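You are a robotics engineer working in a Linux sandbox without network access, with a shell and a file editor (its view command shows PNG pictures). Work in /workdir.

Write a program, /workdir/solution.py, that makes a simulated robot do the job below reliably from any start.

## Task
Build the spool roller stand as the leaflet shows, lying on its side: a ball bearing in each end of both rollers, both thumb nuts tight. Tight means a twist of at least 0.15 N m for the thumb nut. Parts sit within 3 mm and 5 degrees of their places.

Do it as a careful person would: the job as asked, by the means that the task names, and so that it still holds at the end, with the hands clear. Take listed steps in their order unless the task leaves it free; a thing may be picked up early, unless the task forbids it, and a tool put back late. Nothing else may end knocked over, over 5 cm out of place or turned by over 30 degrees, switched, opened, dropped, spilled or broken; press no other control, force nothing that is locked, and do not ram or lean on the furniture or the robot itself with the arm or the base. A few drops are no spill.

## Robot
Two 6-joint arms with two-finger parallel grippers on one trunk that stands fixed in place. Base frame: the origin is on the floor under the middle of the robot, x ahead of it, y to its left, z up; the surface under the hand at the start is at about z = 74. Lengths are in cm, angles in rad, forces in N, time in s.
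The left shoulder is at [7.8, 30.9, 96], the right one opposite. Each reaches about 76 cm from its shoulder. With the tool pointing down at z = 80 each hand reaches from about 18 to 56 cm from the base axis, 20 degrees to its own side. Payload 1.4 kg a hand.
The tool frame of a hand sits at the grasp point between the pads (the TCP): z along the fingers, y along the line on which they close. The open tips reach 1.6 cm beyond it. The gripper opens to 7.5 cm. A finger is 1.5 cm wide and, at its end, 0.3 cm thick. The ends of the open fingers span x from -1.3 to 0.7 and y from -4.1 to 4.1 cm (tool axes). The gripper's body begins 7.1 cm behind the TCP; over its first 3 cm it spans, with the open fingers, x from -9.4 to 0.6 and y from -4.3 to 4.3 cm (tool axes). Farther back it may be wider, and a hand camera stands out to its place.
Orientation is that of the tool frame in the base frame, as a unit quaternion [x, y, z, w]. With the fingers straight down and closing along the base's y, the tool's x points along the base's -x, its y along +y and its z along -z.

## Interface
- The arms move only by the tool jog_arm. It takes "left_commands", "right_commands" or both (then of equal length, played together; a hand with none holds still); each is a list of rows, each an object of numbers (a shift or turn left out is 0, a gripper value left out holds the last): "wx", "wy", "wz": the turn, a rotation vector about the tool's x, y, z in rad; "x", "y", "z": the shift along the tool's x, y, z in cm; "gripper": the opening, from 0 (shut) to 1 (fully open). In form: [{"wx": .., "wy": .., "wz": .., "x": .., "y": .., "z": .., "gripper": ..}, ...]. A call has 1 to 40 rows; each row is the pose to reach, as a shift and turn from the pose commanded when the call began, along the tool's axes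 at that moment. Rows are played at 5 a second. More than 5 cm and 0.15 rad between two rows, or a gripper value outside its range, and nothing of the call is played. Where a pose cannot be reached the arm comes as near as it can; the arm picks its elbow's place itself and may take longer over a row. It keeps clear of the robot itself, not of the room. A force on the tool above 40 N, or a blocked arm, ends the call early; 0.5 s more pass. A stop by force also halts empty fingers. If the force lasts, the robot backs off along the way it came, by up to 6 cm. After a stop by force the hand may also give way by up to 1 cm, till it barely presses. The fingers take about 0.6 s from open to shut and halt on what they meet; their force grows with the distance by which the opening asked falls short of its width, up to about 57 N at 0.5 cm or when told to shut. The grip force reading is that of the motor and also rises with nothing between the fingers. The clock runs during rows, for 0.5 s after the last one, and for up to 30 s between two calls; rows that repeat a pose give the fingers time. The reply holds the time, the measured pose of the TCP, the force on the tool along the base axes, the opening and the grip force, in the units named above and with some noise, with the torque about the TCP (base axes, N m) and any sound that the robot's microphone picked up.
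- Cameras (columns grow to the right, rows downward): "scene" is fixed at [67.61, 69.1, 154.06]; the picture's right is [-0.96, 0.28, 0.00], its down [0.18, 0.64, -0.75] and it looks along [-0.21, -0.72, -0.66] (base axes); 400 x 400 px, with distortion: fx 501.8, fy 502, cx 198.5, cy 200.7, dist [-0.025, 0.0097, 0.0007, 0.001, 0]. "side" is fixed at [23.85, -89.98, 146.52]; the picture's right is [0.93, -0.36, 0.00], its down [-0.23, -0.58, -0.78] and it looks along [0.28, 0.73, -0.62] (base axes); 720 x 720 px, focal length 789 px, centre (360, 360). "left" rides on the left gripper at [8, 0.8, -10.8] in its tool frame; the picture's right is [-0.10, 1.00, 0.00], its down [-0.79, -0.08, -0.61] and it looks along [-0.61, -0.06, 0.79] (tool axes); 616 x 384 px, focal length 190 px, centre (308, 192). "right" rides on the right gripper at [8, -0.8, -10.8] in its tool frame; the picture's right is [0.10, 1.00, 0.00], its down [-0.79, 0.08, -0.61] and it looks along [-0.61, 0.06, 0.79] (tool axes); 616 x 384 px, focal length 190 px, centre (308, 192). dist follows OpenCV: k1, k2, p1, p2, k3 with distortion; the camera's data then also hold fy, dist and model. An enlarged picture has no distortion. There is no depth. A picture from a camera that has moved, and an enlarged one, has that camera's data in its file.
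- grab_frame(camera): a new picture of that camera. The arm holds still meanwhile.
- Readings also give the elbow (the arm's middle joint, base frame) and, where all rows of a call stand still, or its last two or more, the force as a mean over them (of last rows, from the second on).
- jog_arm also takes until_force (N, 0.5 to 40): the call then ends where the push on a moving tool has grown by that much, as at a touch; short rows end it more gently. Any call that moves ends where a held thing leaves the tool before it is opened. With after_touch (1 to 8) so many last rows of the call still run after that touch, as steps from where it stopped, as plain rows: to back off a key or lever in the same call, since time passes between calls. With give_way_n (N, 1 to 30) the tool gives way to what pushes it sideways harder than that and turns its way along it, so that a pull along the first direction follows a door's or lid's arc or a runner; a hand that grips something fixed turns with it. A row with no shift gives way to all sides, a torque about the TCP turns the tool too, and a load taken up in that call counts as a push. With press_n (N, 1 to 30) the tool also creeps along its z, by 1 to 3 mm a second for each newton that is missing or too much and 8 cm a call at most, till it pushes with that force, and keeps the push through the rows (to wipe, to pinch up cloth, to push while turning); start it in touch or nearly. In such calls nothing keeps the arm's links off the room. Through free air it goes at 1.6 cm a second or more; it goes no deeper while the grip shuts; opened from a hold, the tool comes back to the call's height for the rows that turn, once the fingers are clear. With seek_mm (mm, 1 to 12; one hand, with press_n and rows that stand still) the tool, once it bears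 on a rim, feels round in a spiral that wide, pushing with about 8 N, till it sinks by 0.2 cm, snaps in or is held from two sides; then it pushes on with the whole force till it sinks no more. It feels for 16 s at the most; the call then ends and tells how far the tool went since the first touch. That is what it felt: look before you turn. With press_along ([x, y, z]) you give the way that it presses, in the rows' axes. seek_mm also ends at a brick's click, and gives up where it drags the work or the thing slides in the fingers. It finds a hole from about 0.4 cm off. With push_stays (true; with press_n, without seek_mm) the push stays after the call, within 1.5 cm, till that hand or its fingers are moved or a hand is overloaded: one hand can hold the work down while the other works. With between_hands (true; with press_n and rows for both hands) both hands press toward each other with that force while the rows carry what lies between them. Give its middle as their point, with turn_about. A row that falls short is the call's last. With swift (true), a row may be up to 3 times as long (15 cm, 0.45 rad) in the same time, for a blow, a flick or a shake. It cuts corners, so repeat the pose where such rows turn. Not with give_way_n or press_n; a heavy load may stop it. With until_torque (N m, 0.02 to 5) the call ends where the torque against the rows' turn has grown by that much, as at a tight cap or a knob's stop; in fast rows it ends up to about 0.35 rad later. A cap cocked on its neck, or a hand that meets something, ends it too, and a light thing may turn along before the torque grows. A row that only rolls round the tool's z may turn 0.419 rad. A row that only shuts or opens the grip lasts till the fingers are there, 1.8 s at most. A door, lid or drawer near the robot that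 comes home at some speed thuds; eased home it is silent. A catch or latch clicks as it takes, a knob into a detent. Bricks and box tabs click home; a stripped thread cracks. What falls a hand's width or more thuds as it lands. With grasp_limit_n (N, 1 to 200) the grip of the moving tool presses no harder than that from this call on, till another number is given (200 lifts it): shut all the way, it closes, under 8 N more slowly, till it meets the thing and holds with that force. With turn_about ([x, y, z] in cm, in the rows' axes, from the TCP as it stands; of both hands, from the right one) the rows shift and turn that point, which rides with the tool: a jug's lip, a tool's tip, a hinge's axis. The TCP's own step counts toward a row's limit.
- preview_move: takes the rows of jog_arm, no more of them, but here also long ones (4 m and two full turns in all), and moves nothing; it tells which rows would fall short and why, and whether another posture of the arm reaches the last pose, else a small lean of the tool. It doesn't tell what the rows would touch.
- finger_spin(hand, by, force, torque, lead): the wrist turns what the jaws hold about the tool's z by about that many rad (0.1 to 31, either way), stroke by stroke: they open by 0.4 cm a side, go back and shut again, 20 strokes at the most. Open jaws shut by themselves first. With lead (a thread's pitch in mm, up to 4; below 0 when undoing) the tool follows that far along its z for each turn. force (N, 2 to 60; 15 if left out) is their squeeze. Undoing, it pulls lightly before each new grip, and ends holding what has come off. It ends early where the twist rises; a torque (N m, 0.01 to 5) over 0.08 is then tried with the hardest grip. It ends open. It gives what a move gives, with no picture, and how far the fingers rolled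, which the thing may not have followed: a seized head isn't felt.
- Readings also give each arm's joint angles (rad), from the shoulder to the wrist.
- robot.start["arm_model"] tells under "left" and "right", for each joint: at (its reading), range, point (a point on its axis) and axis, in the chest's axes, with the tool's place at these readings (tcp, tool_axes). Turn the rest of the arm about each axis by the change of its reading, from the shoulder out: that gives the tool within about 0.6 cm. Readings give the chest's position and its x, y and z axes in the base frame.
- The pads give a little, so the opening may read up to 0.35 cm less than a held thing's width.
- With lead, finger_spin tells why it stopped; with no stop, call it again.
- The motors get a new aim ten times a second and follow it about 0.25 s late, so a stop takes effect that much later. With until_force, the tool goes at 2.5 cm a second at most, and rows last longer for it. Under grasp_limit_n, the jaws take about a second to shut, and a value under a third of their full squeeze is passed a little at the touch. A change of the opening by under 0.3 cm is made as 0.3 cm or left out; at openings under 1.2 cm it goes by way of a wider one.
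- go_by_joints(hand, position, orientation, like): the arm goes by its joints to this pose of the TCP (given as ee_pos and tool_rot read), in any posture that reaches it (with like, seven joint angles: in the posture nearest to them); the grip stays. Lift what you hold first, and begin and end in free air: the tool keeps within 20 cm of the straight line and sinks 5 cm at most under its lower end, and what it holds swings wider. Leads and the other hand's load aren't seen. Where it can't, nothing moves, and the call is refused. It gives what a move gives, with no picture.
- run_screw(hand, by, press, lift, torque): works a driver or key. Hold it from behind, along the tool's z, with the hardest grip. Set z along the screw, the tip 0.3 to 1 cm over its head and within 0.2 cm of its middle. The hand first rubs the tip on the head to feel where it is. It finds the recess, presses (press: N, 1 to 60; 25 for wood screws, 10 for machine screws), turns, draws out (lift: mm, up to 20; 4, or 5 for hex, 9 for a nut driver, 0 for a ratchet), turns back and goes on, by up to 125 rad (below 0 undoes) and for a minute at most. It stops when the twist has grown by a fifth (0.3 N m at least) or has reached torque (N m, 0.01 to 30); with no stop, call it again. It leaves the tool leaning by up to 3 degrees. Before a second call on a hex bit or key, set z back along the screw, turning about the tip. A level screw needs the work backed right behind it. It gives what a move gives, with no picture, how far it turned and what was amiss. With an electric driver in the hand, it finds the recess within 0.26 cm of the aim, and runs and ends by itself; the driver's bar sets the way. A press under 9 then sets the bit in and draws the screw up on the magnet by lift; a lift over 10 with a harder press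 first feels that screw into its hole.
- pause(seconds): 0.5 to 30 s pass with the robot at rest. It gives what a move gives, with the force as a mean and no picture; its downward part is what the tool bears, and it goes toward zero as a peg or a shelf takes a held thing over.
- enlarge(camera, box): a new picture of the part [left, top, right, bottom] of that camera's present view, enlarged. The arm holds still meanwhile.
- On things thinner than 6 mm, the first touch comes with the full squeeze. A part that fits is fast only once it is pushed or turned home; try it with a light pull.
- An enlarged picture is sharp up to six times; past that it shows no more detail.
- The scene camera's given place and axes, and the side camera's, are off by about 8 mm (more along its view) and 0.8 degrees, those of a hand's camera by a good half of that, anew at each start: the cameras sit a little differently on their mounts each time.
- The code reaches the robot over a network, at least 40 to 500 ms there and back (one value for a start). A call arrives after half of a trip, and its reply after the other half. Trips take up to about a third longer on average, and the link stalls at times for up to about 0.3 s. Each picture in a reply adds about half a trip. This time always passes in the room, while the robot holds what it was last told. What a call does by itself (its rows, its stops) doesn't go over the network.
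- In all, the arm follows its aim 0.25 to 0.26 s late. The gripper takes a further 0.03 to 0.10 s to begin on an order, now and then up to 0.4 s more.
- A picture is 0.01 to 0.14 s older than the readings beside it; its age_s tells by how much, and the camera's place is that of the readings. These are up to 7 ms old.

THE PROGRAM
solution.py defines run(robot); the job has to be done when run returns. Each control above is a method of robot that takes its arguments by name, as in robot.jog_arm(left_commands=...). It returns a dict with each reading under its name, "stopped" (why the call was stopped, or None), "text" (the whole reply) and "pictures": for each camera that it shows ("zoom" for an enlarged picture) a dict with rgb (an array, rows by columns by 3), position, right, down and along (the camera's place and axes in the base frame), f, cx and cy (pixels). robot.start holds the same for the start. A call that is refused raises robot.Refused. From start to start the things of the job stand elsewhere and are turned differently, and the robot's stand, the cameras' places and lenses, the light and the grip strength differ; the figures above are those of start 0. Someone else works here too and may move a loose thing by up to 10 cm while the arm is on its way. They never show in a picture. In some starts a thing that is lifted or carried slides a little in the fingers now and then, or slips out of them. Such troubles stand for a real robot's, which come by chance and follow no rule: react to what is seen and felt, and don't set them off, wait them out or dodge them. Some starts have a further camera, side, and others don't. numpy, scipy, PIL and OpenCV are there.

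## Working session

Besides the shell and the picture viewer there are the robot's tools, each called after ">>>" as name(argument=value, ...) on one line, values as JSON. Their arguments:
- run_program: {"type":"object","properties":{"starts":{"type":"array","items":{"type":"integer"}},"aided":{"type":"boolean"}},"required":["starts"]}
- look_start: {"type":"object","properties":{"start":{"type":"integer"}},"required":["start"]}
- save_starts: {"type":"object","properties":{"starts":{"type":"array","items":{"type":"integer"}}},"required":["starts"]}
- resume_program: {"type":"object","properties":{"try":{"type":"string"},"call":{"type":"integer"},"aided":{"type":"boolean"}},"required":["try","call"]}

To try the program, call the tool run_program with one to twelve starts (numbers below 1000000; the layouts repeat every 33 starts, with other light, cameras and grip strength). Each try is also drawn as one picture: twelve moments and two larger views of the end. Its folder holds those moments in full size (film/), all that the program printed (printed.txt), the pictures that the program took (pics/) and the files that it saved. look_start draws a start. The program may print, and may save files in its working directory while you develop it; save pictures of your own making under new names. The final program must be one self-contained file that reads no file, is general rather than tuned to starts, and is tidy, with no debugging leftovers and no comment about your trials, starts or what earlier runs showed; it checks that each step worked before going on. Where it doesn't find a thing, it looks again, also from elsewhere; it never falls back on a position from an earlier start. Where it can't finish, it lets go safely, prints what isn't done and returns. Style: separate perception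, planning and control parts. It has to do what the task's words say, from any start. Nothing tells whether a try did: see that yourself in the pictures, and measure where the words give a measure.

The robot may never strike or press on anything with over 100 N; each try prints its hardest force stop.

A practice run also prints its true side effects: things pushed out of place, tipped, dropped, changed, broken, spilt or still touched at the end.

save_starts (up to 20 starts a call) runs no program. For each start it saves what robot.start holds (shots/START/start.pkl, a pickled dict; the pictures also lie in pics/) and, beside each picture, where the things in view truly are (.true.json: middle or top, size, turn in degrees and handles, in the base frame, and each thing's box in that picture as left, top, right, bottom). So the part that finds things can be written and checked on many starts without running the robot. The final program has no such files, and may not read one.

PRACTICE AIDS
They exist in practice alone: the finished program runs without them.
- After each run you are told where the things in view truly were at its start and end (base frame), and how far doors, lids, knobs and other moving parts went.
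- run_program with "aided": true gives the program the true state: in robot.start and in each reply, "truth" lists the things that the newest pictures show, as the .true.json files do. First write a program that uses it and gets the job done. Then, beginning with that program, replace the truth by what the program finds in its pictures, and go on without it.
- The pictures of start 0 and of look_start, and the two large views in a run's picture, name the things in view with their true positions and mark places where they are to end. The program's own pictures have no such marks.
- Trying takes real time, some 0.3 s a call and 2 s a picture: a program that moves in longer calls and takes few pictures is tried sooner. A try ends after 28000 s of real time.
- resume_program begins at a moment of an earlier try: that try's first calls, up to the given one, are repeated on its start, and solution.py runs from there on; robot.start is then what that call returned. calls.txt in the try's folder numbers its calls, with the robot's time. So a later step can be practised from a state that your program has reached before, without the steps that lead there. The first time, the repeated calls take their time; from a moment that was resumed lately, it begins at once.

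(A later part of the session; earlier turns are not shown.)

```bash
cd /workdir && cat src/f_plan.py
```

```text
# ======================================================================================
# Planning: ways to hold each part
# ======================================================================================

FULL_OPENING = 7.5
POINTING_DOWN = np.diag([-1.0, 1.0, -1.0])
JOINT_MARGIN = 0.04
NO_PLAN = np.inf, None, None


class Trouble(Exception):
    """A step did not work out."""


class Missing(Trouble):
    """A part does not show where it should be."""


def tool_rotation(course, tilt=0.0, roll=0.0):
    """Fingers down and the camera behind them, then tilted forward along the course and rolled sideways."""
    return rot_z(course) @ rot([0, -tilt, 0]) @ POINTING_DOWN @ rot([roll, 0, 0])


def course_of(tool):
    return float(np.arctan2(-tool[0, 1], tool[1, 1]))


def tilt_of(tool):
    return float(np.arctan2(-tool[2, 0], -tool[2, 2]))


@dataclass
class Hold:
    """The tool's pose in a part's axes, the part's width between the pads, and the opening to come with."""
    tool: np.ndarray
    width: float
    opening: float
    cost: float
    swing: np.ndarray = field(default_factory=pose)       # the step that the tool makes on the part as the fingers close
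    part: np.ndarray = field(default_factory=pose)        # for a fallen part, its own axes as it is taken


def pinch(point, course, tilt, width, spare, roll=0.0, cost=0.0):
    """A hold whose fingertips come down to the level of this point, on both sides of it."""
    rotation = tool_rotation(course, tilt, roll)
    contact = np.array([0.05 + 0.5 * tilt, 0, 1.6])
    place = np.asarray(point) + UP * (0.55 - abs(contact[0])) * abs(np.sin(tilt)) - rotation @ contact
    return Hold(pose(place, rotation), width, min(width + spare, FULL_OPENING), cost)


def tilted(point, course, width, spare, best, most=45):
    """Holds at all tilts; those near the best one, in degrees, cost least."""
    return [pinch(point, course, tilt * DEG, width, spare, cost=((tilt - best) / 22) ** 2)
            for tilt in range(0, most + 1, 5)]


def side_plate_holds():
    """Holds at the middle and the ends. To reach a far plate the fingers come askew, and turn it as they close."""
    holds = [replace(hold, cost=hold.cost + 1) for hold in tilted((0, 0, 0.12), 0, Plate.width, 1.8, 10)]
    for along, tilt, askew in itertools.product((0, -5.8, 5.8), range(0, 41, 10), range(-4, 5)):
        if tilt >= 30 or not askew:
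            point, cost = (along, 0, -0.25), ((tilt - 10) / 22) ** 2 + abs(along) / 2 + 1.5 * abs(askew)
            hold = pinch(point, 6 * askew * DEG, tilt * DEG, Plate.width, 1.8 + abs(askew) / 4, -2 * askew * DEG, cost)
            holds.append(replace(hold, swing=inv(hold.tool) @ pinch(point, 0, tilt * DEG, 0, 0).tool))
    return holds


def righting_holds(point, width, spare):
    """Holds on a fallen part, most of them so steep that the tool can swing through a right angle."""
    return [pinch(point, course, tilt * DEG, width, spare, cost=0.5 * (tilt < 0))
            for course in (0, np.pi) for tilt in (-35, -30, -25, 0, 20, 30, 35, 40, 45)]


HOLDS = {
    SIDE_PLATE: side_plate_holds(),
    BRACE: tilted((0, 0, 6.4), np.pi / 2, Brace.width, 1.8, 15),
    ROLLER: tilted((0, 0, 6.5), 0, 2 * Roller.flange_radius, 1.8, 15),
    BEARING: tilted((0, 0, 0.12), 0, 2 * Bearing.radius, 1.6, 10, 40),
    NUT: tilted((0, 0, 0.25), 0, 2 * Nut.radius, 1.6, 0, 40),
    LYING_BRACE: righting_holds((2.2, 0, 0.12), Brace.width, 1.8),
    LYING_ROLLER: righting_holds((3.55, 0, 1.1), 2 * Roller.flange_radius, 1.8),
}


def stand_holds(stand):
    """The stand is held by an axle, or by the side plate once a nut keeps that on."""
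    if stand.has(NUT):
        return tilted((0, 0, SidePlate.seat - 0.25), 0, Plate.width, 1.8, 10, 30)
    height = 9.45 if stand.has(SIDE_PLATE) else 8.7 if stand.has(BRACE) else 7.0
    return [hold for course in np.arange(0, 360, 15) * DEG
            for hold in tilted((Plate.pitch, 0, height), course, 2 * AxlePlate.radius, 2.6, 10)]


def nut_tool(place, course, tilt):
    """The tool's pose for turning the nut whose underside is at this place."""
    return pinch(place + 0.5 * UP, course, tilt, 0, 0).tool


def steadying_holds(end):
    """Holds on one end of the side plate that lean away from the other end, in the stand's axes."""
    return [pinch((end * 6.3, 0, 8.3), np.pi * (end > 0), tilt * DEG, Plate.width, 1.8, cost=((tilt - 50) / 22) ** 2)
            for tilt in (30, 40, 50, 60)]


@dataclass
class Sweep:
    """How a hand turns a nut: the tool's tilt, and the courses at which a stroke begins and ends."""
    hand: str
    tilt: float
    first: float
    last: float

    @property
    def span(self):
        return self.first - self.last


def equivalents(shape, where):
    """All poses in which the part would look the same."""
    step = shape.symmetry or 15 * DEG
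    return np.array([where @ pose(rotation=rot_z(turn)) for turn in np.arange(0, 2 * np.pi - 1e-6, step)])


# ======================================================================================
# Planning: reach, clearance and paths
# ======================================================================================

class Planner:
    """Chooses holds, places and paths from what is believed."""
    TRAVEL_LEVEL = BENCH + 12.5       # no part on the bench reaches up to here
    RUN_IN = 0.9
    BACK_OFF = np.array([0.011, 0, 0, 0, 0.03, 0.04])

    def __init__(self, belief, bench):
        self.belief, self.bench = belief, bench

    def obstacles(self, without=()):
        """Points on the known parts, and points on whatever else covers the bench."""
        parts = [apply(t.pose, t.shape.skin()) for t in self.belief.things if t not in without]
        return np.vstack(parts + [np.zeros((0, 3))]), self.bench.clutter()

    @staticmethod
    def clearance(tool, opening, obstacles):
        """The gaps that the fingers leave, and that the rest of the hand leaves."""
        parts, clutter = (apply(inv(tool), p[np.linalg.norm(p - tool[:3, 3], axis=1) < 34]) for p in obstacles)
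        fingers = gripper_solids(opening)[:-1]
        near = parts[np.linalg.norm(parts, axis=1) < 14]
        finger_gap = min(solid.distance(near).min(initial=9.0) for solid in fingers)
        if min(apply(tool, solid.skin)[:, 2].min() for solid in fingers) < BENCH:
            finger_gap = 0.0
        everything = np.vstack([parts, clutter])
        hand_gap = min(min(solid.distance(everything).min(initial=9.0), apply(tool, solid.skin)[:, 2].min() - BENCH)
                       for solid in (GRIPPER_BODY, HAND_CAMERA, WRIST))
        return finger_gap, hand_gap

    def reach_costs(self, hand, tools, rises):
        """What each of these tool poses costs in posture, when the tool has to be that much higher too."""
        costs = 0.0
        for rise in rises:
            joints, room = self.belief.joints_for(hand, pose(UP * rise) @ tools)
            elbow = 8 * np.clip(0.9 - joints[..., 2], 0, None) + 2 * np.clip(joints[..., 2] - 2.5, 0, None)
            awkward = 4 * np.clip(0.2 - room, 0, None) + 0.15 * joints[..., 5] ** 2 + elbow
            costs = np.maximum(costs, np.where(room > JOINT_MARGIN, awkward, np.inf))
        return costs

    def best_of(self, tools, costs, opening, obstacles):
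        """The cheapest of these tool poses once clearance is counted in, as its cost and index."""
        best = np.inf, 0
        for index in np.argsort(costs):
            if costs[index] >= best[0]:
                break
            finger_gap, hand_gap = self.clearance(tools[index], opening, obstacles)
            if finger_gap > 0.05 and hand_gap > 0.3:
                best = min(best, (costs[index] + 2 * max(0.8 - finger_gap, 0) + max(2 - hand_gap, 0), index))
        return best

    def best_pose(self, hand, shape, where, tool, opening, rises, obstacles):
        """The best of the poses that look like where, for a part that is held so; gives its cost too."""
        choices = equivalents(shape, where)
        tools = choices @ tool
        cost, index = self.best_of(tools, self.reach_costs(hand, tools, rises), opening, obstacles)
        return cost, choices[index]

    def transfer(self, thing, goal, rises, holds=None, hands=HANDS, way=None):
        """The cost, the hand and the hold, in the thing's axes, that take it to the goal best.

        At the goal it is upright, unless way is the shape that it has when fallen.
        """
        shape, way = thing.shape, way or thing.shape.part
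        obstacles = self.obstacles([thing])
        holds = HOLDS[shape] if holds is None else holds
        starts, ends = equivalents(shape, thing.pose), equivalents(way, goal) @ way.inner @ inv(shape.inner)
        picks = starts @ np.array([hold.tool for hold in holds])[:, None]
        places = ends @ np.array([hold.tool @ hold.swing for hold in holds])[:, None]
        best = NO_PLAN
        for hand in hands:
            pick_costs, place_costs = self.reach_costs(hand, picks, (0, 3.5)), self.reach_costs(hand, places, rises)
            bounds = pick_costs.min(1) + place_costs.min(1) + [hold.cost for hold in holds]
            for k in np.argsort(bounds):
                if bounds[k] >= best[0]:
                    break
                hold = holds[k]
                pick_cost, index = self.best_of(picks[k], pick_costs[k], hold.opening, obstacles)
                place_cost, _ = self.best_of(places[k], place_costs[k], hold.width + 0.7, obstacles)
                if pick_cost + place_cost + hold.cost < best[0]:
                    turn = inv(thing.pose) @ starts[index]
                    part = turn @ shape.inner if isinstance(shape, Fallen) else hold.part
                    best = pick_cost + place_cost + hold.cost, hand, replace(hold, tool=turn @ hold.tool, part=part)
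        return best

    def rooms(self, shape, spots, without=None):
        """How much bare bench a part would have around it in each of these poses."""
        bare = self.bench.bare & (self.bench.inland > 1.5)
        if without:
            bare |= self.bench.beneath(without.shape, without.pose, 1.0)
        for thing in self.belief.things:
            if thing is not without:
                bare &= ~self.bench.beneath(thing.shape, thing.pose, 1.5 if thing.shape.height > 5 else 0.5)
        outline = np.einsum("sij,nj->sni", spots[:, :3, :3], shape.skin()[::4]) + spots[:, None, :3, 3]
        return self.bench.distances(bare)[self.bench.index(outline)].min(1)

    def spot_costs(self, spots):
        """How ill these poses suit the stand: far from a hand, askew, short of room, or in the way of low parts."""
        room = self.rooms(PLATE, spots, self.belief.stand)
        axles = spots[:, None, :2, 3] + spots[:, None, :2, 0] * [[-Plate.pitch], [Plate.pitch]]
        far = np.max([np.linalg.norm(axles - chain.shoulder[:2], axis=-1).max(1) for chain in self.belief.chains.values()], 0)
        askew = np.arcsin(np.clip(np.abs(spots[:, 0, 0]), 0, 1))
        costs = (np.clip(far - 47, 0, None) / 8) ** 2 + (askew / (28 * DEG)) ** 3 + (np.clip(5 - room, 0, None) / 3) ** 2
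        for thing in self.belief.things:
            if thing.shape.height < 5:
                local = np.einsum("sji,snj->sni", spots[:, :3, :3], apply(thing.pose, thing.shape.skin()[::7]) - spots[:, None, :3, 3])
                gaps = np.linalg.norm(np.clip(np.abs(local[..., :2]) - [Plate.length / 2, Plate.width / 2], 0, None), axis=-1)
                costs += (np.clip(5.5 - gaps.mean(1), 0, None) / 1.2) ** 2
        return np.where(room > 0.9, costs, np.inf)

    def work_spots(self):
        """Better poses for the stand than its present one, the best first."""
        stand = self.belief.stand
        grid = itertools.product(np.arange(33, 56), np.arange(-18, 19), np.arange(60, 121, 7.5) * DEG)
        spots = np.array([pose((x, y, BENCH), rot_z(turn)) for x, y, turn in grid])
        costs = self.spot_costs(spots)
        present = self.spot_costs(stand.pose[None])[0] if stand else np.inf
        return self.spread_out(spots, np.where(costs + 0.8 < present, costs, np.inf), 2.5)

    def free_spots(self, shape, near):
        """Poses in which a part has room on the bench, the nearest first."""
        turns = np.arange(0, max(shape.symmetry, DEG), np.pi / 6)
        places = [(x, y, BENCH) for x, y in itertools.product(np.arange(28, 56), np.arange(-46, 47))]
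        spots = np.array([pose(place, rot_z(turn)) for place in places for turn in turns]).reshape(len(places), -1, 4, 4)
        room = self.rooms(shape, spots.reshape(-1, 4, 4)).reshape(len(places), -1).min(1)
        costs = np.linalg.norm(spots[:, 0, :2, 3] - near[:2], axis=1) + 6 * np.clip(6 - room, 0, None)
        chosen = self.spread_out(spots[:, 0], np.where(room > 1.0, costs, np.inf), 5.0)
        return [spot @ pose(rotation=rot_z(turn)) for spot in chosen for turn in turns]

    @staticmethod
    def spread_out(spots, costs, apart, count=8):
        chosen = []
        for index in np.argsort(costs):
            if np.isinf(costs[index]) or len(chosen) == count:
                break
            if all(norm(spots[index, :3, 3] - other[:3, 3]) > apart for other in chosen):
                chosen.append(spots[index])
        return chosen

    def nearer_hand(self, point):
        return min(HANDS, key=lambda hand: norm(point[:2] - self.belief.chains[hand].shoulder[:2]))

    def vantage(self, hand, point, swerve=0.0):
        """A pose from which the hand's camera sees this point clear of the fingers."""
        course = self.belief.chains[hand].bearing(point) + swerve
        for tilt in np.arange(0, 36, 5) * DEG:
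            rotation = tool_rotation(course, tilt)
            camera = rotation @ Belief.CAMERA_AT
            ahead = (BENCH + 18 + camera[2] - point[2]) * np.tan(tilt + 20 * DEG)
            place = np.r_[point[:2] - camera[:2] - ahead * radial(course)[:2], BENCH + 18]
            tool = pose(np.maximum(place, [26, -np.inf, 0]), rotation)
            if self.belief.joints_for(hand, tool)[1] > JOINT_MARGIN:
                break
        return tool

    @staticmethod
    def gap_between(tools, openings):
        """The room that two hands leave between them."""
        solids = [[s.moved(tool) for s in gripper_solids(opening) + [HAND_CAMERA, WRIST]]
                  for tool, opening in zip(tools, openings)]
        skins = [np.vstack([solid.skin for solid in hand]) for hand in solids]
        return min(solid.distance(skin).min() for hand, skin in zip(solids, skins[::-1]) for solid in hand)

    def sweep(self, hand, place, tilts, partner):
        """The cost of the best stroke for a nut at this place, and that stroke; partner is the other tool's pose."""
        obstacles = self.obstacles()
        step, most = 10 * DEG, 16
        courses = self.belief.chains[hand].bearing(place) + step * np.arange(-12, 13)
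        best = np.inf, None
        for tilt in tilts:
            tools = np.array([nut_tool(place, course, tilt) for course in courses])
            costs = self.reach_costs(hand, tools, (-0.7, 2.5))
            for k in np.flatnonzero(np.isfinite(costs)):
                gap = min(self.clearance(tools[k], 2 * Nut.radius + 1.2, obstacles)[1],
                          self.gap_between((tools[k], partner), (4.0, Plate.width)) - 1.2)
                costs[k] += max(2 - gap, 0) if gap > 0.3 else np.inf
            for count in range(3, most + 1):
                means = np.convolve(costs, np.ones(count + 1) / (count + 1), "valid")
                cost = means.min() + 2 * (most / count - 1) + tilt ** 2
                if cost < best[0]:
                    best = cost, Sweep(hand, tilt, courses[means.argmin() + count], courses[means.argmin()])
        return best

    def teamwork(self, stand, end):
        """How one hand steadies the stand while the other turns the nut at this end: cost, hold and sweep."""
        place = apply(stand, (end * Plate.pitch, 0, Nut.seat))
        hand = "left" if place[1] > stand[1, 3] else "right"
        best = NO_PLAN
        for hold in steadying_holds(-end):
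            tools = stand @ hold.tool[None]
            cost, _ = self.best_of(tools, self.reach_costs(OTHER[hand], tools, (0, 3)), hold.opening, self.obstacles())
            if cost + hold.cost < best[0]:
                extra, sweep = self.sweep(hand, place, np.arange(10, 41, 10) * DEG, tools[0])
                best = min(best, (cost + hold.cost + extra, hold, sweep), key=lambda plan: plan[0])
        return best

    def arc(self, hand, start, centre, angle, step, sink=0.0):
        """Joints that turn the tool clockwise about the vertical through a point while it sinks."""
        shares = np.linspace(0, 1, int(abs(angle) / step) + 2)[1:]
        turns = np.array([pose(centre - UP * sink * share, rot_z(-angle * share)) for share in shares])
        return self.eased(hand, turns @ pose(-centre) @ start)

    def way_back(self, hand, target, centre):
        """Joints that pause for the fingers to open, and then wind the tool back round a point and down on the target."""
        here, gate = self.belief.tool(hand), shifted(target, UP * self.RUN_IN)
        angle = wrap(course_of(target) - course_of(here) - np.pi / 2) + np.pi / 2
        above = pose(centre, rot_z(-angle)) @ pose(-centre) @ gate
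        return np.vstack([self.eased(hand, np.array([here] * 4)), self.line(hand, above, 0.7),
                          self.arc(hand, above, centre, -angle, 0.14),
                          self.run_in(hand, self.eased(hand, target[None])[0], self.BACK_OFF)])

    def eased(self, hand, targets):
        """Joints for these poses, each tilted outward and drawn inward as far as it takes to reach it."""
        chain = self.belief.chains[hand]
        joints, room = self.belief.joints_for(hand, targets)
        for tilt in np.arange(2, 60, 2) * DEG:
            short = np.flatnonzero(room < JOINT_MARGIN / 2)
            if not len(short):
                return joints
            outward = radial(chain.bearing(targets[short, :3, 3]))
            turns = Rotation.from_rotvec(np.cross(outward, UP) * tilt).as_matrix()
            places = targets[short, :3, 3] - outward * max(tilt - 20 * DEG, 0) * 20
            joints[short], room[short] = self.belief.joints_for(hand, poses(places, turns @ targets[short, :3, :3]))
        raise Trouble(f"the {hand} hand cannot reach {targets[-1, :3, 3].round(1)}")

    def line(self, hand, target, step, start=None):
        """Joints along a straight line, in steps of about that many cm."""
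        start = self.belief.tool(hand) if start is None else start
        change = difference(start, target)
        count = int(np.ceil(max(norm(change[:3]) / step, norm(change[3:]) / min(0.08 * step, 0.11), 1e-3)))
        return self.eased(hand, np.array([stepped(start, change * k / count) for k in range(1, count + 1)]))

    def lifted(self, hand, tool):
        """The same pose, raised till the hand and its load pass over everything."""
        points = [FINGERS[1][0].skin, HAND_CAMERA.skin]
        load = self.belief.loads[hand]
        if load:
            points.append(apply(load.pose, load.shape.skin()))
        return shifted(tool, UP * max(0.0, self.TRAVEL_LEVEL - apply(tool, np.vstack(points))[:, 2].min()))

    def route(self, hand, target):
        """Joints that raise the hand, and joints that swing it across and bring it straight down on the target."""
        start = self.belief.tool(hand)
        rise = self.line(hand, self.lifted(hand, start), 1.8)
        gate = shifted(target, UP * self.RUN_IN)
        above = self.lifted(hand, gate)
        descent = np.vstack([self.eased(hand, above[None]), self.line(hand, gate, 1.8, above)])
        shares = np.linspace(0, 1, 200)[:, None]
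        joints = rise[-1] + (descent[0] - rise[-1]) * shares
        tools = self.belief.tool(hand, joints)
        spans = np.array([difference(a, b) for a, b in itertools.pairwise(tools)])
        length = np.maximum(np.linalg.norm(spans[:, :3], axis=1) / 3.2, np.linalg.norm(spans[:, 3:], axis=1) / 0.11)
        count = int(np.ceil(1.25 * length.sum())) + 1
        phases = np.linspace(0, 1, count + 1)[1:]
        picked = np.searchsorted(np.cumsum(length), (phases - 0.25 * np.sin(2 * np.pi * phases) / (2 * np.pi)) * length.sum())
        swing = self.eased(hand, np.array([self.lifted(hand, tool) for tool in tools[np.minimum(picked, 199)]]))
        return rise, np.vstack([swing, descent, self.run_in(hand, self.eased(hand, target[None])[0], self.BACK_OFF)])

    def run_in(self, hand, goal, back_off):
        """The last stretch to a goal, on which each joint moves the same way every time and so takes up its play."""
        gate = self.eased(hand, shifted(self.belief.tool(hand, goal), UP * self.RUN_IN)[None])[0]
        drops, sides = np.array([[1, 1, 1, 0.8, 0.55, 0.3, 0.1, 0], [1, 1, 1, 0.6, 0.25, 0, 0, 0]])[..., None]
        return goal + (gate - goal) * drops - back_off * sides

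    def correction(self, hand, target, point):
        """A hop that brings a point on the tool to where the target has it, sparing the sticky wrist if it can."""
        joints = self.belief.joints[hand]
        change = self.eased(hand, target[None])[0] - joints
        if np.abs(change[4:]).max() > 0.009:
            return self.run_in(hand, joints + change, self.BACK_OFF)
        tool, motion = self.belief.chains[hand].motion(joints)
        effect = np.diag([1, 1, 1, 3, 3, 3]) @ carried(tool[:3, :3] @ point, np.eye(3)) @ motion
        change[:4] += np.linalg.lstsq(effect[:, :4], effect[:, 4:] @ change[4:], rcond=None)[0]
        change[4:] = 0
        return self.run_in(hand, joints + change, self.BACK_OFF * [1, 0, 0, 0, 0, 0])
```

```bash
cd /workdir && W=170 dev/lg 30 0 10 10 | head -70
```

```text
STEP 10 fastening a thumb nut
  pick [319] thumb nut right at [35.62 -13.51 74.01] tilt 30 course 71 cost 0.4
   pick miss [-1.06 -0.26 0.05 0.11 0.04 0.06] F[0.8, 0.4, 1.9] w4.41
   in hand [-0.86 0.25 0.03 0.07 -0.15 0.1] F[1.5, -0.3, -2.7] w2.61
   pick miss [0.36 0.18 1.39 0.44 -0.07 -0.26] F[-0.1, -0.2, 1.3] w6.83
   NEW [339] cross brace [36.2, 0.6, 78.6] y-89 t0
   offset [342] [1.84 0.29 25.27 -0.34 0.01 -0.24]
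   offset [345] [-0.97 0.53 10.87 0.08 -0.07 -0.76]
   offset [348] [0.07 -0.9 15.6 -0.16 -0.11 0.22]
   stroke [350] right 160 tilt 30 twist -0.01 counted 9.99 seen 9.99 ([84.0, 85.4], 14.0) [37.72 -0.23] 91
   on stand thumb nut [-0.45 -0.46 1.01 0.24 -0.22 0.]
   stroke [353] right 160 tilt 30 twist 0.02 counted 9.94 seen 9.97 ([83.9, 85.3], -146.0) [37.76 -0.2] 92
   on stand thumb nut [-0.6 -0.54 1.13 0.2 -0.2 0.]
   stroke [357] right 160 tilt 30 twist 0.01 counted 9.88 seen 9.95 ([83.9, 85.3], 53.0) [37.81 -0.18] 92
   on stand thumb nut [-0.47 -0.34 0.58 0.01 -0.15 -0.]
   stroke [360] right 160 tilt 30 twist -0.01 counted 9.83 seen 9.91 ([83.8, 85.2], -104.0) [37.91 -0.23] 92
   on stand thumb nut [-0.43 -0.21 0.38 -0.08 -0. -0.]
   stroke [363] right 160 tilt 30 twist -0.05 counted 9.77 seen 9.87 ([83.8, 85.2], 97.0) [37.96 -0.25] 92
   on stand thumb nut [-0.44 -0.26 0.33 0.02 -0.09 0.]
   stroke [366] right 160 tilt 30 twist -0.02 counted 9.72 seen 9.82 ([83.7, 85.1], -64.0) [38. -0.25] 92
   on stand thumb nut [-0.32 -0.19 -0.24 0.07 0.05 0.]
   stroke [369] right 160 tilt 30 twist 0.02 counted 9.66 seen 9.76 ([83.6, 85.1], 140.0) [38.05 -0.28] 92
   on stand thumb nut [-0.48 -0.2 0.18 -0.05 0.12 -0.]
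   stroke [372] right 160 tilt 30 twist -0.01 counted 9.61 seen 9.71 ([83.6, 85.0], -19.0) [38.08 -0.28] 92
   on stand thumb nut [-0.57 -0.2 0.42 -0.17 0.09 -0.]
   stroke [375] right 160 tilt 30 twist -0.01 counted 9.55 seen 9.66 ([83.5, 84.9], -179.0) [38.12 -0.26] 92
   on stand thumb nut [-0.57 -0.13 0.13 -0.09 -0.01 0.]
   stroke [378] right 160 tilt 30 twist -0.07 counted 9.49 seen 9.61 ([83.5, 84.9], 22.0) [38.16 -0.24] 93
   on stand thumb nut [-0.49 -0.31 -0.01 0.07 0.06 0.]
   stroke [381] right 160 tilt 30 twist -0.03 counted 9.44 seen 9.56 ([83.4, 84.8], -136.0) [38.2 -0.25] 93
   on stand thumb nut [-0.49 -0.2 0.03 -0.09 0.07 -0.]
   NEW [384] flanged roller [37.0, -4.6, 78.7] y-105 t0
   stroke [384] right 160 tilt 30 twist -0.05 counted 9.38 seen 9.50 ([83.4, 84.8], 65.0) [38.23 -0.28] 92
   NEW [385] ball bearing [37.0, -4.7, 75.3] y-118 t0
   on stand thumb nut [-0.46 -0.28 0.11 -0.2 0.23 0.]
   stroke [387] right 160 tilt 30 twist 0.02 counted 9.33 seen 9.45 ([83.3, 84.7], -96.0) [38.29 -0.26] 93
   on stand thumb nut [-0.45 0.14 -0.23 -0.03 -0.06 0.]
   stroke [391] right 70 tilt 30 twist 0.06 counted 9.30 seen 9.42 ([83.3, 84.7], -165.0) [38.37 -0.2] 93
   on stand thumb nut [-0.46 0.31 -0.12 0.03 -0.15 -0.]
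   stroke [394] right 70 tilt 30 twist 0.47 counted 9.28 seen 9.39 ([83.3, 84.8], 171.0) [38.41 -0.2] 93
   on stand thumb nut [-0.34 0.44 0.24 -0.23 -0.16 -0.]
   [397] jog_arm STOPPED: stopped in row 20 (right hand): the held thing left the tool; the commanded pose is now the measured one
  TROUBLE [397] Trouble the fingers missed the thumb nut < check_grip stroke run_home fasten attempt drive
  RECOVER [397] False
  stand at [406] [37.79 -0.5 73.99] 90
   pick miss [0.14 0.34 -0.01 0.15 -0.14 -0.17] F[0.7, 1.0, 2.2] w6.79
   on stand thumb nut [-0.28 0.19 -0.1 0.13 0.13 0.]
   [420] jog_arm STOPPED: stopped in row 23 (right hand): the held thing left the tool; the commanded pose is now the measured one
  TROUBLE [420] Trouble the fingers missed the thumb nut < check_grip stroke run_home fasten attempt drive
  RECOVER [420] False
  TROUBLE [428] Trouble the left arm did not get to its place < travel park look_from around tour find_stand
  RECOVER [428] True
  stand at [434] [37.43 -0.81 73.99] 88
  TROUBLE [438] Trouble the left arm did not get to its place < travel come_down reach_for steady fasten attempt
  RECOVER [438] False
  TROUBLE [444] Trouble the left arm did not get to its place < travel park look_from around tour find_stand
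  RECOVER [444] False
  stand at [450] [37.42 -0.81 73.99] 88
  TROUBLE [454] Trouble the left arm did not get to its place < travel come_down reach_for steady fasten attempt
  RECOVER [454] True
  TROUBLE [460] Trouble the left arm did not get to its place < travel park look_from around tour find_stand
         ^^^^^
                        ~~~~~~~~~^^^^^^^^^^^^^^^^^^^^^^
                                ~~~~~~~~~~~~~~~~~~~^^^^^^^^^^^^^^^^^^^^^^^^^^^^^^^^^^^^^^^^^^^^^^^^^^^^^^^
sol.Trouble: the left arm did not get to its place
```

```bash
cd /workdir && cat src/d_belief.py; sed -n 1,91p src/b_zchain.py
```

```text
# ======================================================================================
# Perception: where the hands and the things truly are
# ======================================================================================

BENCH = 74.0


@dataclass(eq=False)
class Thing:
    """A part that stands or lies somewhere."""
    shape: Shape
    pose: np.ndarray

    @property
    def place(self):
        return self.pose[:3, 3]


@dataclass
class Load:
    """A part in the fingers, with its pose in the tool's axes."""
    shape: Shape
    pose: np.ndarray
    width: float


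def carried(lever, axes):
    """Maps a shift and turn at one point, in base axes, to those at a point lever away, in the given axes."""
    return np.block([[axes.T, -axes.T @ skew(lever)], [np.zeros((3, 3)), axes.T]])


class Belief:
    """A Kalman filter over the errors of both arms' readings and the poses of the things on the bench."""

    ARM_DOUBT = np.array([[0.03, 0.03, 0.03, 0.045, 0.045, 0.055],      # the zero of each joint
                          [0.0, 0.02, 0.02, 0.03, 0.03, 0.03],          # how it sags under the hand's weight
                          [0.003, 0.003, 0.003, 0.004, 0.004, 0.004],   # its error in the present posture alone
                          [0.7, 0.7, 0.7, 0.012, 0.014, 0.002],         # shift and turn of the shoulder
                          [0.15, 0.15, 0.15, 0.008, 0.008, 0.008]])     # and of the fingers on the wrist
    JOINT_NOISE = np.array([0.0015, 0.001, 0.001, 0.0015, 0.0015, 0.0015])
    HAND_WEIGHT_AT, CAMERA_AT = np.array([-4.5, 0.0, -14.0]), np.array([8.0, 0.0, -10.8])

    def __init__(self, start):
        self.chains = {hand: Chain(start, hand) for hand in HANDS}
        self.joints = {hand: chain.home.copy() for hand, chain in self.chains.items()}
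        self.errors = {hand: np.zeros_like(self.ARM_DOUBT) for hand in HANDS}
        self.openings = {hand: float(start[hand + "_width"]) for hand in HANDS}
        self.loads = dict.fromkeys(HANDS)
        self.things = []
        self.last_seen = dict.fromkeys(NEEDED, np.array([45.0, 0.0, BENCH]))
        self.slots = {}
        self.covariance = np.zeros((0, 0))
        for hand in HANDS:
            self.open_slot(hand, self.ARM_DOUBT.ravel())

    def open_slot(self, key, deviations):
        size = len(self.covariance)
        self.slots[key] = np.arange(size, size + len(deviations))
        self.covariance = block_diag(self.covariance, doubt_of(deviations))

    # ---- the arms

    def levers(self, tool, motion):
        arm = tool[..., :3, :3] @ self.HAND_WEIGHT_AT
        return (motion[..., 4, :] * arm[..., :1] - motion[..., 3, :] * arm[..., 1:2] - motion[..., 2, :]) / 40

    def ends(self, hand):
        """The corrections that stand before and behind the arm's chain."""
        shoulder = pose(self.chains[hand].shoulder)
        return stepped(shoulder, self.errors[hand][3]) @ inv(shoulder), stepped(np.eye(4), self.errors[hand][4])

    def bend(self, hand, joints):
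        zero, sag, local = self.errors[hand][:3]
        return zero + local + sag * self.levers(*self.chains[hand].motion(joints))

    def tool(self, hand, joints=None):
        """The tool's true pose at these readings of the joints, or at the present ones."""
        joints = self.joints[hand] if joints is None else joints
        before, behind = self.ends(hand)
        return before @ self.chains[hand].forward(joints + self.bend(hand, joints)) @ behind

    def joints_for(self, hand, targets):
        """The readings at which the tool truly has these poses, and the room that they leave to the limits.

        The wrist's stop goes by where the tool truly is, which may be a little farther out than is believed.
        """
        chain, (before, behind) = self.chains[hand], self.ends(hand)
        bent, reached = chain.inverse(inv(before) @ targets @ inv(behind))
        joints = bent - self.bend(hand, bent - self.bend(hand, bent))
        farther = poses(targets[..., :3, 3] + radial(chain.bearing(targets[..., :3, 3])), targets[..., :3, :3])
        wrist = chain.inverse(farther, bent.reshape(-1, 6), 2)[0][..., 3]
        return joints, np.where(reached, np.minimum(chain.room(joints), chain.WRIST_STOP - wrist), -1.0)

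    def arm_moved(self, hand, joints):
        local = self.slots[hand][12:18]
        keep = np.exp(-norm(joints - self.joints[hand]) / 0.6)
        self.joints[hand] = joints
        self.errors[hand][2] *= keep
        self.covariance[local] *= keep
        self.covariance[:, local] *= keep
        self.covariance[local, local] += (1 - keep ** 2) * self.ARM_DOUBT[2] ** 2 + self.JOINT_NOISE ** 2

    def arm_pushed(self, hand):
        """A load bends the arm in ways that its readings do not show."""
        local = self.slots[hand][12:18]
        self.covariance[local, local] += self.ARM_DOUBT[2] ** 2

    # ---- the things

    def add(self, shape, where, shift, turn, rise=0.02):
        thing = Thing(shape, where)
        self.things.append(thing)
        self.open_slot(thing, np.zeros(6))
        self.put(thing, where, shift, turn, rise)
        return thing

    def put(self, thing, where, shift, turn, rise=0.02):
        """Forgets where the thing was, and takes it to be about here."""
        slot = self.slots[thing]
        thing.pose = where
        self.covariance[slot] = self.covariance[:, slot] = 0
        self.covariance[slot, slot] = np.square([shift, shift, rise, 0.002, 0.002, turn if thing.shape.symmetry else 1e-4])

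    def remove(self, thing):
        self.things.remove(thing)
        gone = self.slots.pop(thing)
        self.covariance = np.delete(np.delete(self.covariance, gone, 0), gone, 1)
        self.slots = {key: slot - len(gone) * (slot > gone[0]) for key, slot in self.slots.items()}

    def lose(self, shape, where):
        """Notes where to look first for what has gone from this pose."""
        self.last_seen.update((part, place[:3, 3]) for part, place in shape.pieces(where))

    def loosen(self, thing, shift, turn):
        """The thing may have been moved by about so much."""
        level = self.slots[thing][[0, 1, 5]]
        self.covariance[level, level] += np.square([shift, shift, turn if thing.shape.symmetry else 0])

    def all(self, shape):
        return [thing for thing in self.things if thing.shape.part is shape]

    def pieces(self):
        """All parts on the bench and on the stand, each with its pose."""
        return [piece for thing in self.things for piece in thing.shape.pieces(thing.pose)]

    def lacking(self, shape):
        """How many parts of this shape are neither on the bench, nor on the stand, nor in a hand."""
        held = [piece for load in self.loads.values() if load for piece in load.shape.pieces(load.pose)]
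        return NEEDED[shape] - sum(part is shape for part, _ in self.pieces() + held)

    def holder_of(self, kind):
        return next((hand for hand, load in self.loads.items() if load and isinstance(load.shape, kind)), None)

    @property
    def stand(self):
        return next((thing for thing in self.things if isinstance(thing.shape, AxlePlate)), None)

    def expectation(self, hand, thing):
        """How each unknown moves the thing as this hand's camera sees it, and how far that may be off in all."""
        tool, motion = self.chains[hand].motion(self.joints[hand] + self.bend(hand, self.joints[hand]))
        at_tool = np.hstack([motion, motion * self.levers(tool, motion), motion,
                             carried(tool[:3, 3] - self.chains[hand].shoulder, np.eye(3)),
                             block_diag(tool[:3, :3], tool[:3, :3])])
        slopes = np.zeros((6, len(self.covariance)))
        slopes[:, self.slots[hand]] = -carried(thing.place - tool[:3, 3], thing.pose[:3, :3]) @ at_tool
        slopes[:, self.slots[thing]] = np.eye(6)
        depth = apply(inv(thing.pose) @ tool, self.CAMERA_AT) * thing.shape.depth_error
        noise = doubt_of(np.repeat(thing.shape.fit_error, 3)) + block_diag(np.outer(depth, depth), np.zeros((3, 3)))
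        return slopes, slopes @ self.covariance @ slopes.T + noise

    def correct(self, hand, thing, fit):
        """Takes in a fit that began from the expectation; refuses one that is too unlikely."""
        slopes, doubt = self.expectation(hand, thing)
        step = difference(thing.pose, fit.pose)
        if step @ np.linalg.solve(doubt, step) > 45:
            return False
        self.update(slopes, doubt, step, fit.spread)
        return True

    def rest_at(self, thing, height):
        """The thing is now known to rest this high above the bench."""
        slopes = np.eye(len(self.covariance))[self.slots[thing][2:3]]
        noise = doubt_of(0.02)
        self.update(slopes, slopes @ self.covariance @ slopes.T + noise, np.array([BENCH + height - thing.place[2]]), 0)

    def update(self, slopes, doubt, step, spread):
        gain = np.linalg.solve(doubt, slopes @ self.covariance).T
        change = gain @ step
        self.covariance -= gain @ (doubt - spread) @ gain.T
        self.covariance = (self.covariance + self.covariance.T) / 2
        for each in HANDS:
            self.errors[each] += change[self.slots[each]].reshape(self.ARM_DOUBT.shape)
        for each in self.things:
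            each.pose = stepped(each.pose, change[self.slots[each]])


# ======================================================================================
# Geometry: the arms
# ======================================================================================

def skew(v):
    return np.cross(np.eye(3), v)


def poses(positions, rotations):
    """Like pose, for any number of them."""
    result = np.zeros(np.shape(rotations)[:-2] + (4, 4))
    result[..., :3, :3], result[..., :3, 3], result[..., 3, 3] = rotations, positions, 1
    return result


class Chain:
    """The kinematics of one arm as its readings describe it; all methods take whole batches."""
    STRAIGHTEST = 0.52            # with a straighter elbow, the joints' friction reads as a force on the tool
    WRIST_STOP = np.pi / 2

    def __init__(self, start, hand):
        model = start["arm_model"][hand]
        chest = pose(start["chest position"], nearest_rotation(np.transpose(start["chest axes"])))
        used = [i for i, (low, high) in enumerate(model["range"]) if high > low]
        self.home = np.array(model["at"])[used]
        self.low, self.high = np.array(model["range"])[used].T
        self.low[2] = self.STRAIGHTEST
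        self.points = apply(chest, np.array(model["point"])[used])
        self.axes = unit(np.array(model["axis"])[used] @ chest[:3, :3].T)
        self.tool = chest @ pose(model["tcp"], nearest_rotation(np.transpose(model["tool_axes"])))
        self.shoulder = self.points[0]
        self.generators = np.zeros((len(used), 4, 4))
        for generator, axis, point in zip(self.generators, self.axes, self.points):
            generator[:3, :3], generator[:3, 3] = skew(axis), np.cross(point, axis)

    def links(self, joints):
        """How each link has moved from its home; the links are the first axis of the result."""
        turns = np.moveaxis(np.asarray(joints) - self.home, -1, 0)[..., None, None]
        steps = [np.eye(4) + np.sin(t) * g + (1 - np.cos(t)) * (g @ g) for t, g in zip(turns, self.generators)]
        return np.array(list(itertools.accumulate(steps, np.matmul)))

    def forward(self, joints):
        return self.links(joints)[-1] @ self.tool

    def motion(self, joints):
        """The tool's pose, and the shift and turn that each joint gives the tool's point."""
        links = self.links(joints)
        tool = links[-1] @ self.tool
        axes = np.einsum("j...ab,jb->j...a", links[..., :3, :3], self.axes)
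        points = np.einsum("j...ab,jb->j...a", links[..., :3, :3], self.points) + links[..., :3, 3]
        return tool, np.moveaxis(np.concatenate([np.cross(axes, tool[..., :3, 3] - points), axes], -1), 0, -1)

    def bearing(self, points):
        away = np.asarray(points)[..., :2] - self.shoulder[:2]
        return np.arctan2(away[..., 1], away[..., 0])

    def seed(self, targets):
        """The home posture, swung round to each target and rolled like it."""
        joints = np.tile(self.home, (len(targets), 1))
        swing = wrap(self.bearing(targets[:, :3, 3]) - self.bearing(self.tool[:3, 3]))
        joints[:, 0] += swing * np.sign(self.axes[0, 2])
        turn = np.swapaxes(self.forward(joints)[:, :3, :3], 1, 2) @ targets[:, :3, :3]
        roll = np.arctan2(turn[:, 1, 0] - turn[:, 0, 1], turn[:, 0, 0] + turn[:, 1, 1])
        joints[:, -1] = wrap(joints[:, -1] + roll * np.sign(self.axes[-1] @ self.tool[:3, 2]))
        return joints

    def inverse(self, targets, seed=None, rounds=25):
        """The joints for each target, whatever their limits, and whether they do reach it."""
        batch = np.reshape(targets, (-1, 4, 4))
        joints = self.seed(batch) if seed is None else np.array(np.broadcast_to(seed, (len(batch), 6)))
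        scale = np.array([1, 1, 1, 20, 20, 20])
        busy = np.arange(len(batch))
        for _ in range(rounds):
            tool, motion = self.motion(joints[busy])
            turn = Rotation.from_matrix(batch[busy, :3, :3] @ np.swapaxes(tool[:, :3, :3], 1, 2)).as_rotvec()
            miss = np.hstack([batch[busy, :3, 3] - tool[:, :3, 3], turn]) * scale
            off = np.abs(miss).max(1) > 1e-3
            busy, miss, motion = busy[off], miss[off], motion[off] * scale[:, None]
            if not len(busy):
                break
            back = np.swapaxes(motion, 1, 2)
            step = np.linalg.solve(back @ motion + 0.3 * np.eye(6), back @ miss[..., None])[..., 0]
            joints[busy] += step / np.maximum(1, np.abs(step).max(1, keepdims=True) / 0.4)
        shape = np.shape(targets)[:-2]
        return joints.reshape(shape + (6,)), ~np.isin(np.arange(len(batch)), busy).reshape(shape)

    def room(self, joints):
        """How far the joint that is nearest to a limit is from it."""
        return np.minimum(joints - self.low, self.high - joints).min(-1)
```

```bash
cd /workdir && ls runs/030_start0 runs/030_start0/f | head -60; sed -n 418,440p runs/030_start0/calls.txt | cut -c1-250; sed -n '/\[420\]/,/\[428\]/p' runs/030_start0/log.txt | cut -c1-260
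```

```text
runs/030_start0:
calls.txt
ck_00.pkl
ck_01.pkl
ck_02.pkl
ck_03.pkl
ck_04.pkl
ck_05.pkl
ck_06.pkl
ck_07.pkl
ck_08.pkl
ck_09.pkl
ck_10.pkl
f
film
film.png
log.txt
pics
printed.txt
solution.py

runs/030_start0/f:
015.pkl
016.pkl
017.pkl
023.pkl
024.pkl
027.pkl
035.pkl
039.pkl
042.pkl
044.pkl
045.pkl
054.pkl
055.pkl
058.pkl
059.pkl
070.pkl
071.pkl
075.pkl
080.pkl
081.pkl
088.pkl
176_roller.jpg
178_roller.jpg
248_axle.jpg
249_axle.jpg
250_axle.jpg
251_axle.jpg
252_axle.jpg
253_axle.jpg
254_axle.jpg
255_axle.jpg
256_axle.jpg
259_trouble.jpg
263_trouble.jpg
264_trouble.jpg
265_trouble.jpg
418 1015.0 s enlarge
419 1018.2 s jog_arm
420 1024.2 s jog_arm
421 1024.5 s grab_frame
422 1026.9 s jog_arm
423 1029.7 s jog_arm
424 1032.0 s jog_arm
425 1033.5 s jog_arm
426 1042.1 s jog_arm
427 1045.9 s jog_arm
428 1049.7 s jog_arm
429 1049.9 s grab_frame
430 1051.2 s jog_arm
431 1052.3 s jog_arm
432 1059.1 s jog_arm
433 1059.3 s grab_frame
434 1059.7 s enlarge
435 1071.5 s jog_arm
436 1080.1 s jog_arm
437 1083.7 s jog_arm
438 1087.2 s jog_arm
439 1087.5 s grab_frame
440 1088.7 s jog_arm
   [420] jog_arm STOPPED: stopped in row 23 (right hand): the held thing left the tool; the commanded pose is now the measured one
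  TROUBLE [420] Trouble the fingers missed the thumb nut < check_grip stroke run_home fasten attempt drive
  RECOVER [420] False
  TROUBLE [428] Trouble the left arm did not get to its place < travel park look_from around tour find_stand
```

```bash
cd /workdir && W=150 dev/lg 30 22 10 11 | grep -v "on stand" | grep -v NEW | head -90
```

```text
STEP 10 fastening a thumb nut
  pick [318] thumb nut right at [40.07 -14.42 73.99] tilt 20 course 17 cost 0.4
   pick miss [-0.21 -0.71 1.02 0.37 -0.17 0.42] F[0.1, -1.2, 1.4] w4.39
   in hand [-0.17 0.56 2.04 0.61 0.02 0.52] F[-0.1, 0.0, -1.8] w2.62
   pick miss [1.17 -0.29 0.57 -0.31 0.23 0.05] F[0.0, 0.7, 1.9] w6.82
   offset [341] [0.45 -1.77 23.1 -0.15 0.34 -0.16]
   offset [344] [-0.76 1.7 14.49 0.02 -0.06 -0.68]
   offset [347] [-0.11 0.48 9.01 0.46 0.19 -0.55]
   stroke [349] right 160 tilt 20 twist 0.03 counted 9.99 seen 9.99 ([84.0, 85.4], -110.0) [38.22 4.94] 89
   stroke [353] right 160 tilt 30 twist 0.04 counted 9.94 seen 9.97 ([83.9, 85.3], 90.0) [38.21 4.96] 89
   stroke [356] right 160 tilt 30 twist -0.02 counted 9.88 seen 9.95 ([83.9, 85.3], -70.0) [38.26 4.95] 90
   stroke [359] right 160 tilt 30 twist 0.02 counted 9.83 seen 9.93 ([83.8, 85.2], 132.0) [38.33 4.96] 90
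   stroke [362] right 160 tilt 30 twist -0.04 counted 9.77 seen 9.90 ([83.8, 85.2], -28.0) [38.4 4.97] 90
   stroke [365] right 160 tilt 30 twist -0.01 counted 9.72 seen 9.86 ([83.7, 85.1], 172.0) [38.45 4.99] 90
   stroke [368] right 160 tilt 30 twist -0.01 counted 9.66 seen 9.82 ([83.6, 85.1], 14.0) [38.51 5.02] 90
  forget [371] axle plate [38.51 5.02 74.]
  TROUBLE [371] Missing the axle plate is not where it was < locate look wind_back run_home fasten attempt drive
  RECOVER [371] False
  stand at [380] [38.46 5.02 74.] 90
   pick miss [0.13 -1.77 0.07 0.15 -0.01 -0.54] F[-1.0, 0.6, 1.2] w6.78
   stroke [394] right 160 tilt 30 twist 0.05 counted 9.61 seen 9.74 ([83.6, 85.0], -144.0) [38.5 4.9] 91
  forget [397] axle plate [38.5 4.9 74.]
  TROUBLE [397] Missing the axle plate is not where it was < locate look wind_back run_home fasten attempt drive
  RECOVER [397] False
  stand at [406] [38.55 4.92 74.] 92
   pick miss [0.17 -0.89 0.34 0.04 -0.2 0.04] F[0.0, 0.5, 2.0] w6.78
   stroke [420] right 160 tilt 30 twist -0.01 counted 9.55 seen 9.67 ([83.5, 84.9], 55.0) [38.62 4.79] 92
  forget [423] axle plate [38.62 4.79 74.]
  TROUBLE [423] Missing the axle plate is not where it was < locate look wind_back run_home fasten attempt drive
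  RECOVER [423] True
  stand at [432] [38.75 4.73 74.] 93
   pick miss [0.76 0.26 0.79 -0.15 0.49 -0.23] F[-0.6, 0.4, 1.6] w6.78
   stroke [446] right 160 tilt 30 twist 0.03 counted 9.49 seen 9.61 ([83.5, 84.9], -103.0) [38.84 4.55] 94
   stroke [450] right 160 tilt 30 twist -0.06 counted 9.44 seen 9.53 ([83.4, 84.8], 99.0) [38.94 4.47] 94
   stroke [455] right 160 tilt 30 twist 0.00 counted 9.38 seen 9.46 ([83.4, 84.8], -59.0) [39. 4.42] 94
   stroke [458] right 160 tilt 30 twist -0.02 counted 9.33 seen 9.39 ([83.3, 84.7], 140.0) [39.07 4.41] 95
   stroke [461] right 70 tilt 29 twist 0.18 counted 9.30 seen 9.37 ([83.3, 84.7], 72.0) [39.14 4.43] 94
   stroke [464] right 70 tilt 30 twist 0.79 counted 9.28 seen 9.34 ([83.4, 84.8], 52.0) [39.17 4.39] 94
STEP 11 fastening a thumb nut
  pick [469] thumb nut left at [39.64 -8.26 73.99] tilt 40 course 17 cost 0.7
   pick miss [0.32 -0.46 -0.33 0.08 0.21 -0.34] F[-0.4, -0.4, 2.2] w4.39
   in hand [-0.07 -0.19 1.1 -0.1 0.26 -0.21] F[0.7, 0.2, -1.9] w2.62
   pick miss [-0.44 0.91 -0.36 -0.34 0.15 0.11] F[-0.3, -0.5, 2.3] w6.8
   offset [492] [-6.03 3.64 24.27 0.21 0.47 0.72]
   offset [495] [-0.12 0.04 13.37 -0.13 0.31 0.13]
   stroke [497] left 160 tilt 40 twist 0.09 counted 9.99 seen 9.99 ([84.0, 85.5], -162.0) [39.22 4.58] 92
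   stroke [501] left 160 tilt 30 twist 0.06 counted 9.94 seen 9.92 ([83.9, 85.3], 42.0) [39.41 4.6] 92
   stroke [506] left 160 tilt 30 twist 0.05 counted 9.88 seen 9.86 ([83.9, 85.3], -115.0) [39.5 4.73] 92
   stroke [509] left 160 tilt 30 twist 0.07 counted 9.83 seen 9.80 ([83.8, 85.2], 88.0) [39.53 4.72] 92
   stroke [512] left 160 tilt 30 twist 0.08 counted 9.77 seen 9.74 ([83.8, 85.2], -70.0) [39.56 4.71] 92
   stroke [515] left 160 tilt 30 twist 0.07 counted 9.72 seen 9.68 ([83.7, 85.1], 135.0) [39.6 4.69] 92
   stroke [518] left 160 tilt 30 twist 0.06 counted 9.66 seen 9.62 ([83.7, 85.1], -21.0) [39.62 4.69] 92
   stroke [521] left 160 tilt 30 twist 0.06 counted 9.61 seen 9.57 ([83.6, 85.0], -179.0) [39.64 4.68] 92
   stroke [524] left 160 tilt 30 twist 0.06 counted 9.55 seen 9.51 ([83.5, 85.0], 22.0) [39.64 4.66] 92
   stroke [527] left 160 tilt 30 twist 0.06 counted 9.49 seen 9.46 ([83.5, 84.9], -135.0) [39.65 4.67] 92
  TROUBLE [532] Trouble the fingers missed the thumb nut < check_grip stroke run_home fasten attempt drive
  RECOVER [532] False
  stand at [541] [39.69 4.69 74.] 91
   pick miss [0.39 0.65 1.21 -0.08 0.01 0.16] F[0.0, -0.9, 1.7] w6.78
   stroke [555] left 160 tilt 30 twist 0.04 counted 9.44 seen 9.40 ([83.4, 84.8], -39.0) [39.93 4.53] 91
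   stroke [558] left 160 tilt 30 twist 0.04 counted 9.38 seen 9.33 ([83.3, 84.8], 166.0) [39.96 4.61] 91
  TROUBLE [563] Trouble the fingers missed the thumb nut < check_grip stroke run_home fasten attempt drive
  RECOVER [563] False
  stand at [572] [40.35 4.66 74.] 90
   pick miss [1.15 0.43 -0.23 0.18 0.09 -0.] F[0.8, 0.1, 2.1] w6.78
   [586] jog_arm STOPPED: stopped in row 25 (left hand): the held thing left the tool; the commanded pose is now the measured one
  TROUBLE [586] Trouble the fingers missed the thumb nut < check_grip stroke run_home fasten attempt drive
  RECOVER [586] True
  stand at [599] [40.93 4.92 74.] 90
   pick miss [-0.58 0.48 0.24 -0.05 0.37 0.65] F[-0.1, -0.1, 2.3] w6.78
   [613] jog_arm STOPPED: stopped in row 18 (left hand): the held thing left the tool; the commanded pose is now the measured one
  TROUBLE [613] Trouble the fingers missed the thumb nut < check_grip stroke run_home fasten attempt drive
  RECOVER [613] False
  stand at [622] [40.93 5.49 74.] 90
   pick miss [-2.02 -0.21 0.73 0.17 0.31 0.48] F[1.1, -1.1, 2.0] w6.78
   [636] jog_arm STOPPED: stopped in row 18 (left hand): the held thing left the tool; the commanded pose is now the measured one
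  TROUBLE [636] Trouble the fingers missed the thumb nut < check_grip stroke run_home fasten attempt drive
  RECOVER [636] False
  TROUBLE [644] Trouble the right arm did not get to its place < travel park look_from around tour find_stand
  RECOVER [644] True
  stand at [650] [40.91 5.96 74.] 91
  TROUBLE [654] Trouble the right arm did not get to its place < travel come_down reach_for steady fasten attempt
         ^^^^^
sol.Trouble: the right arm did not get to its place
```

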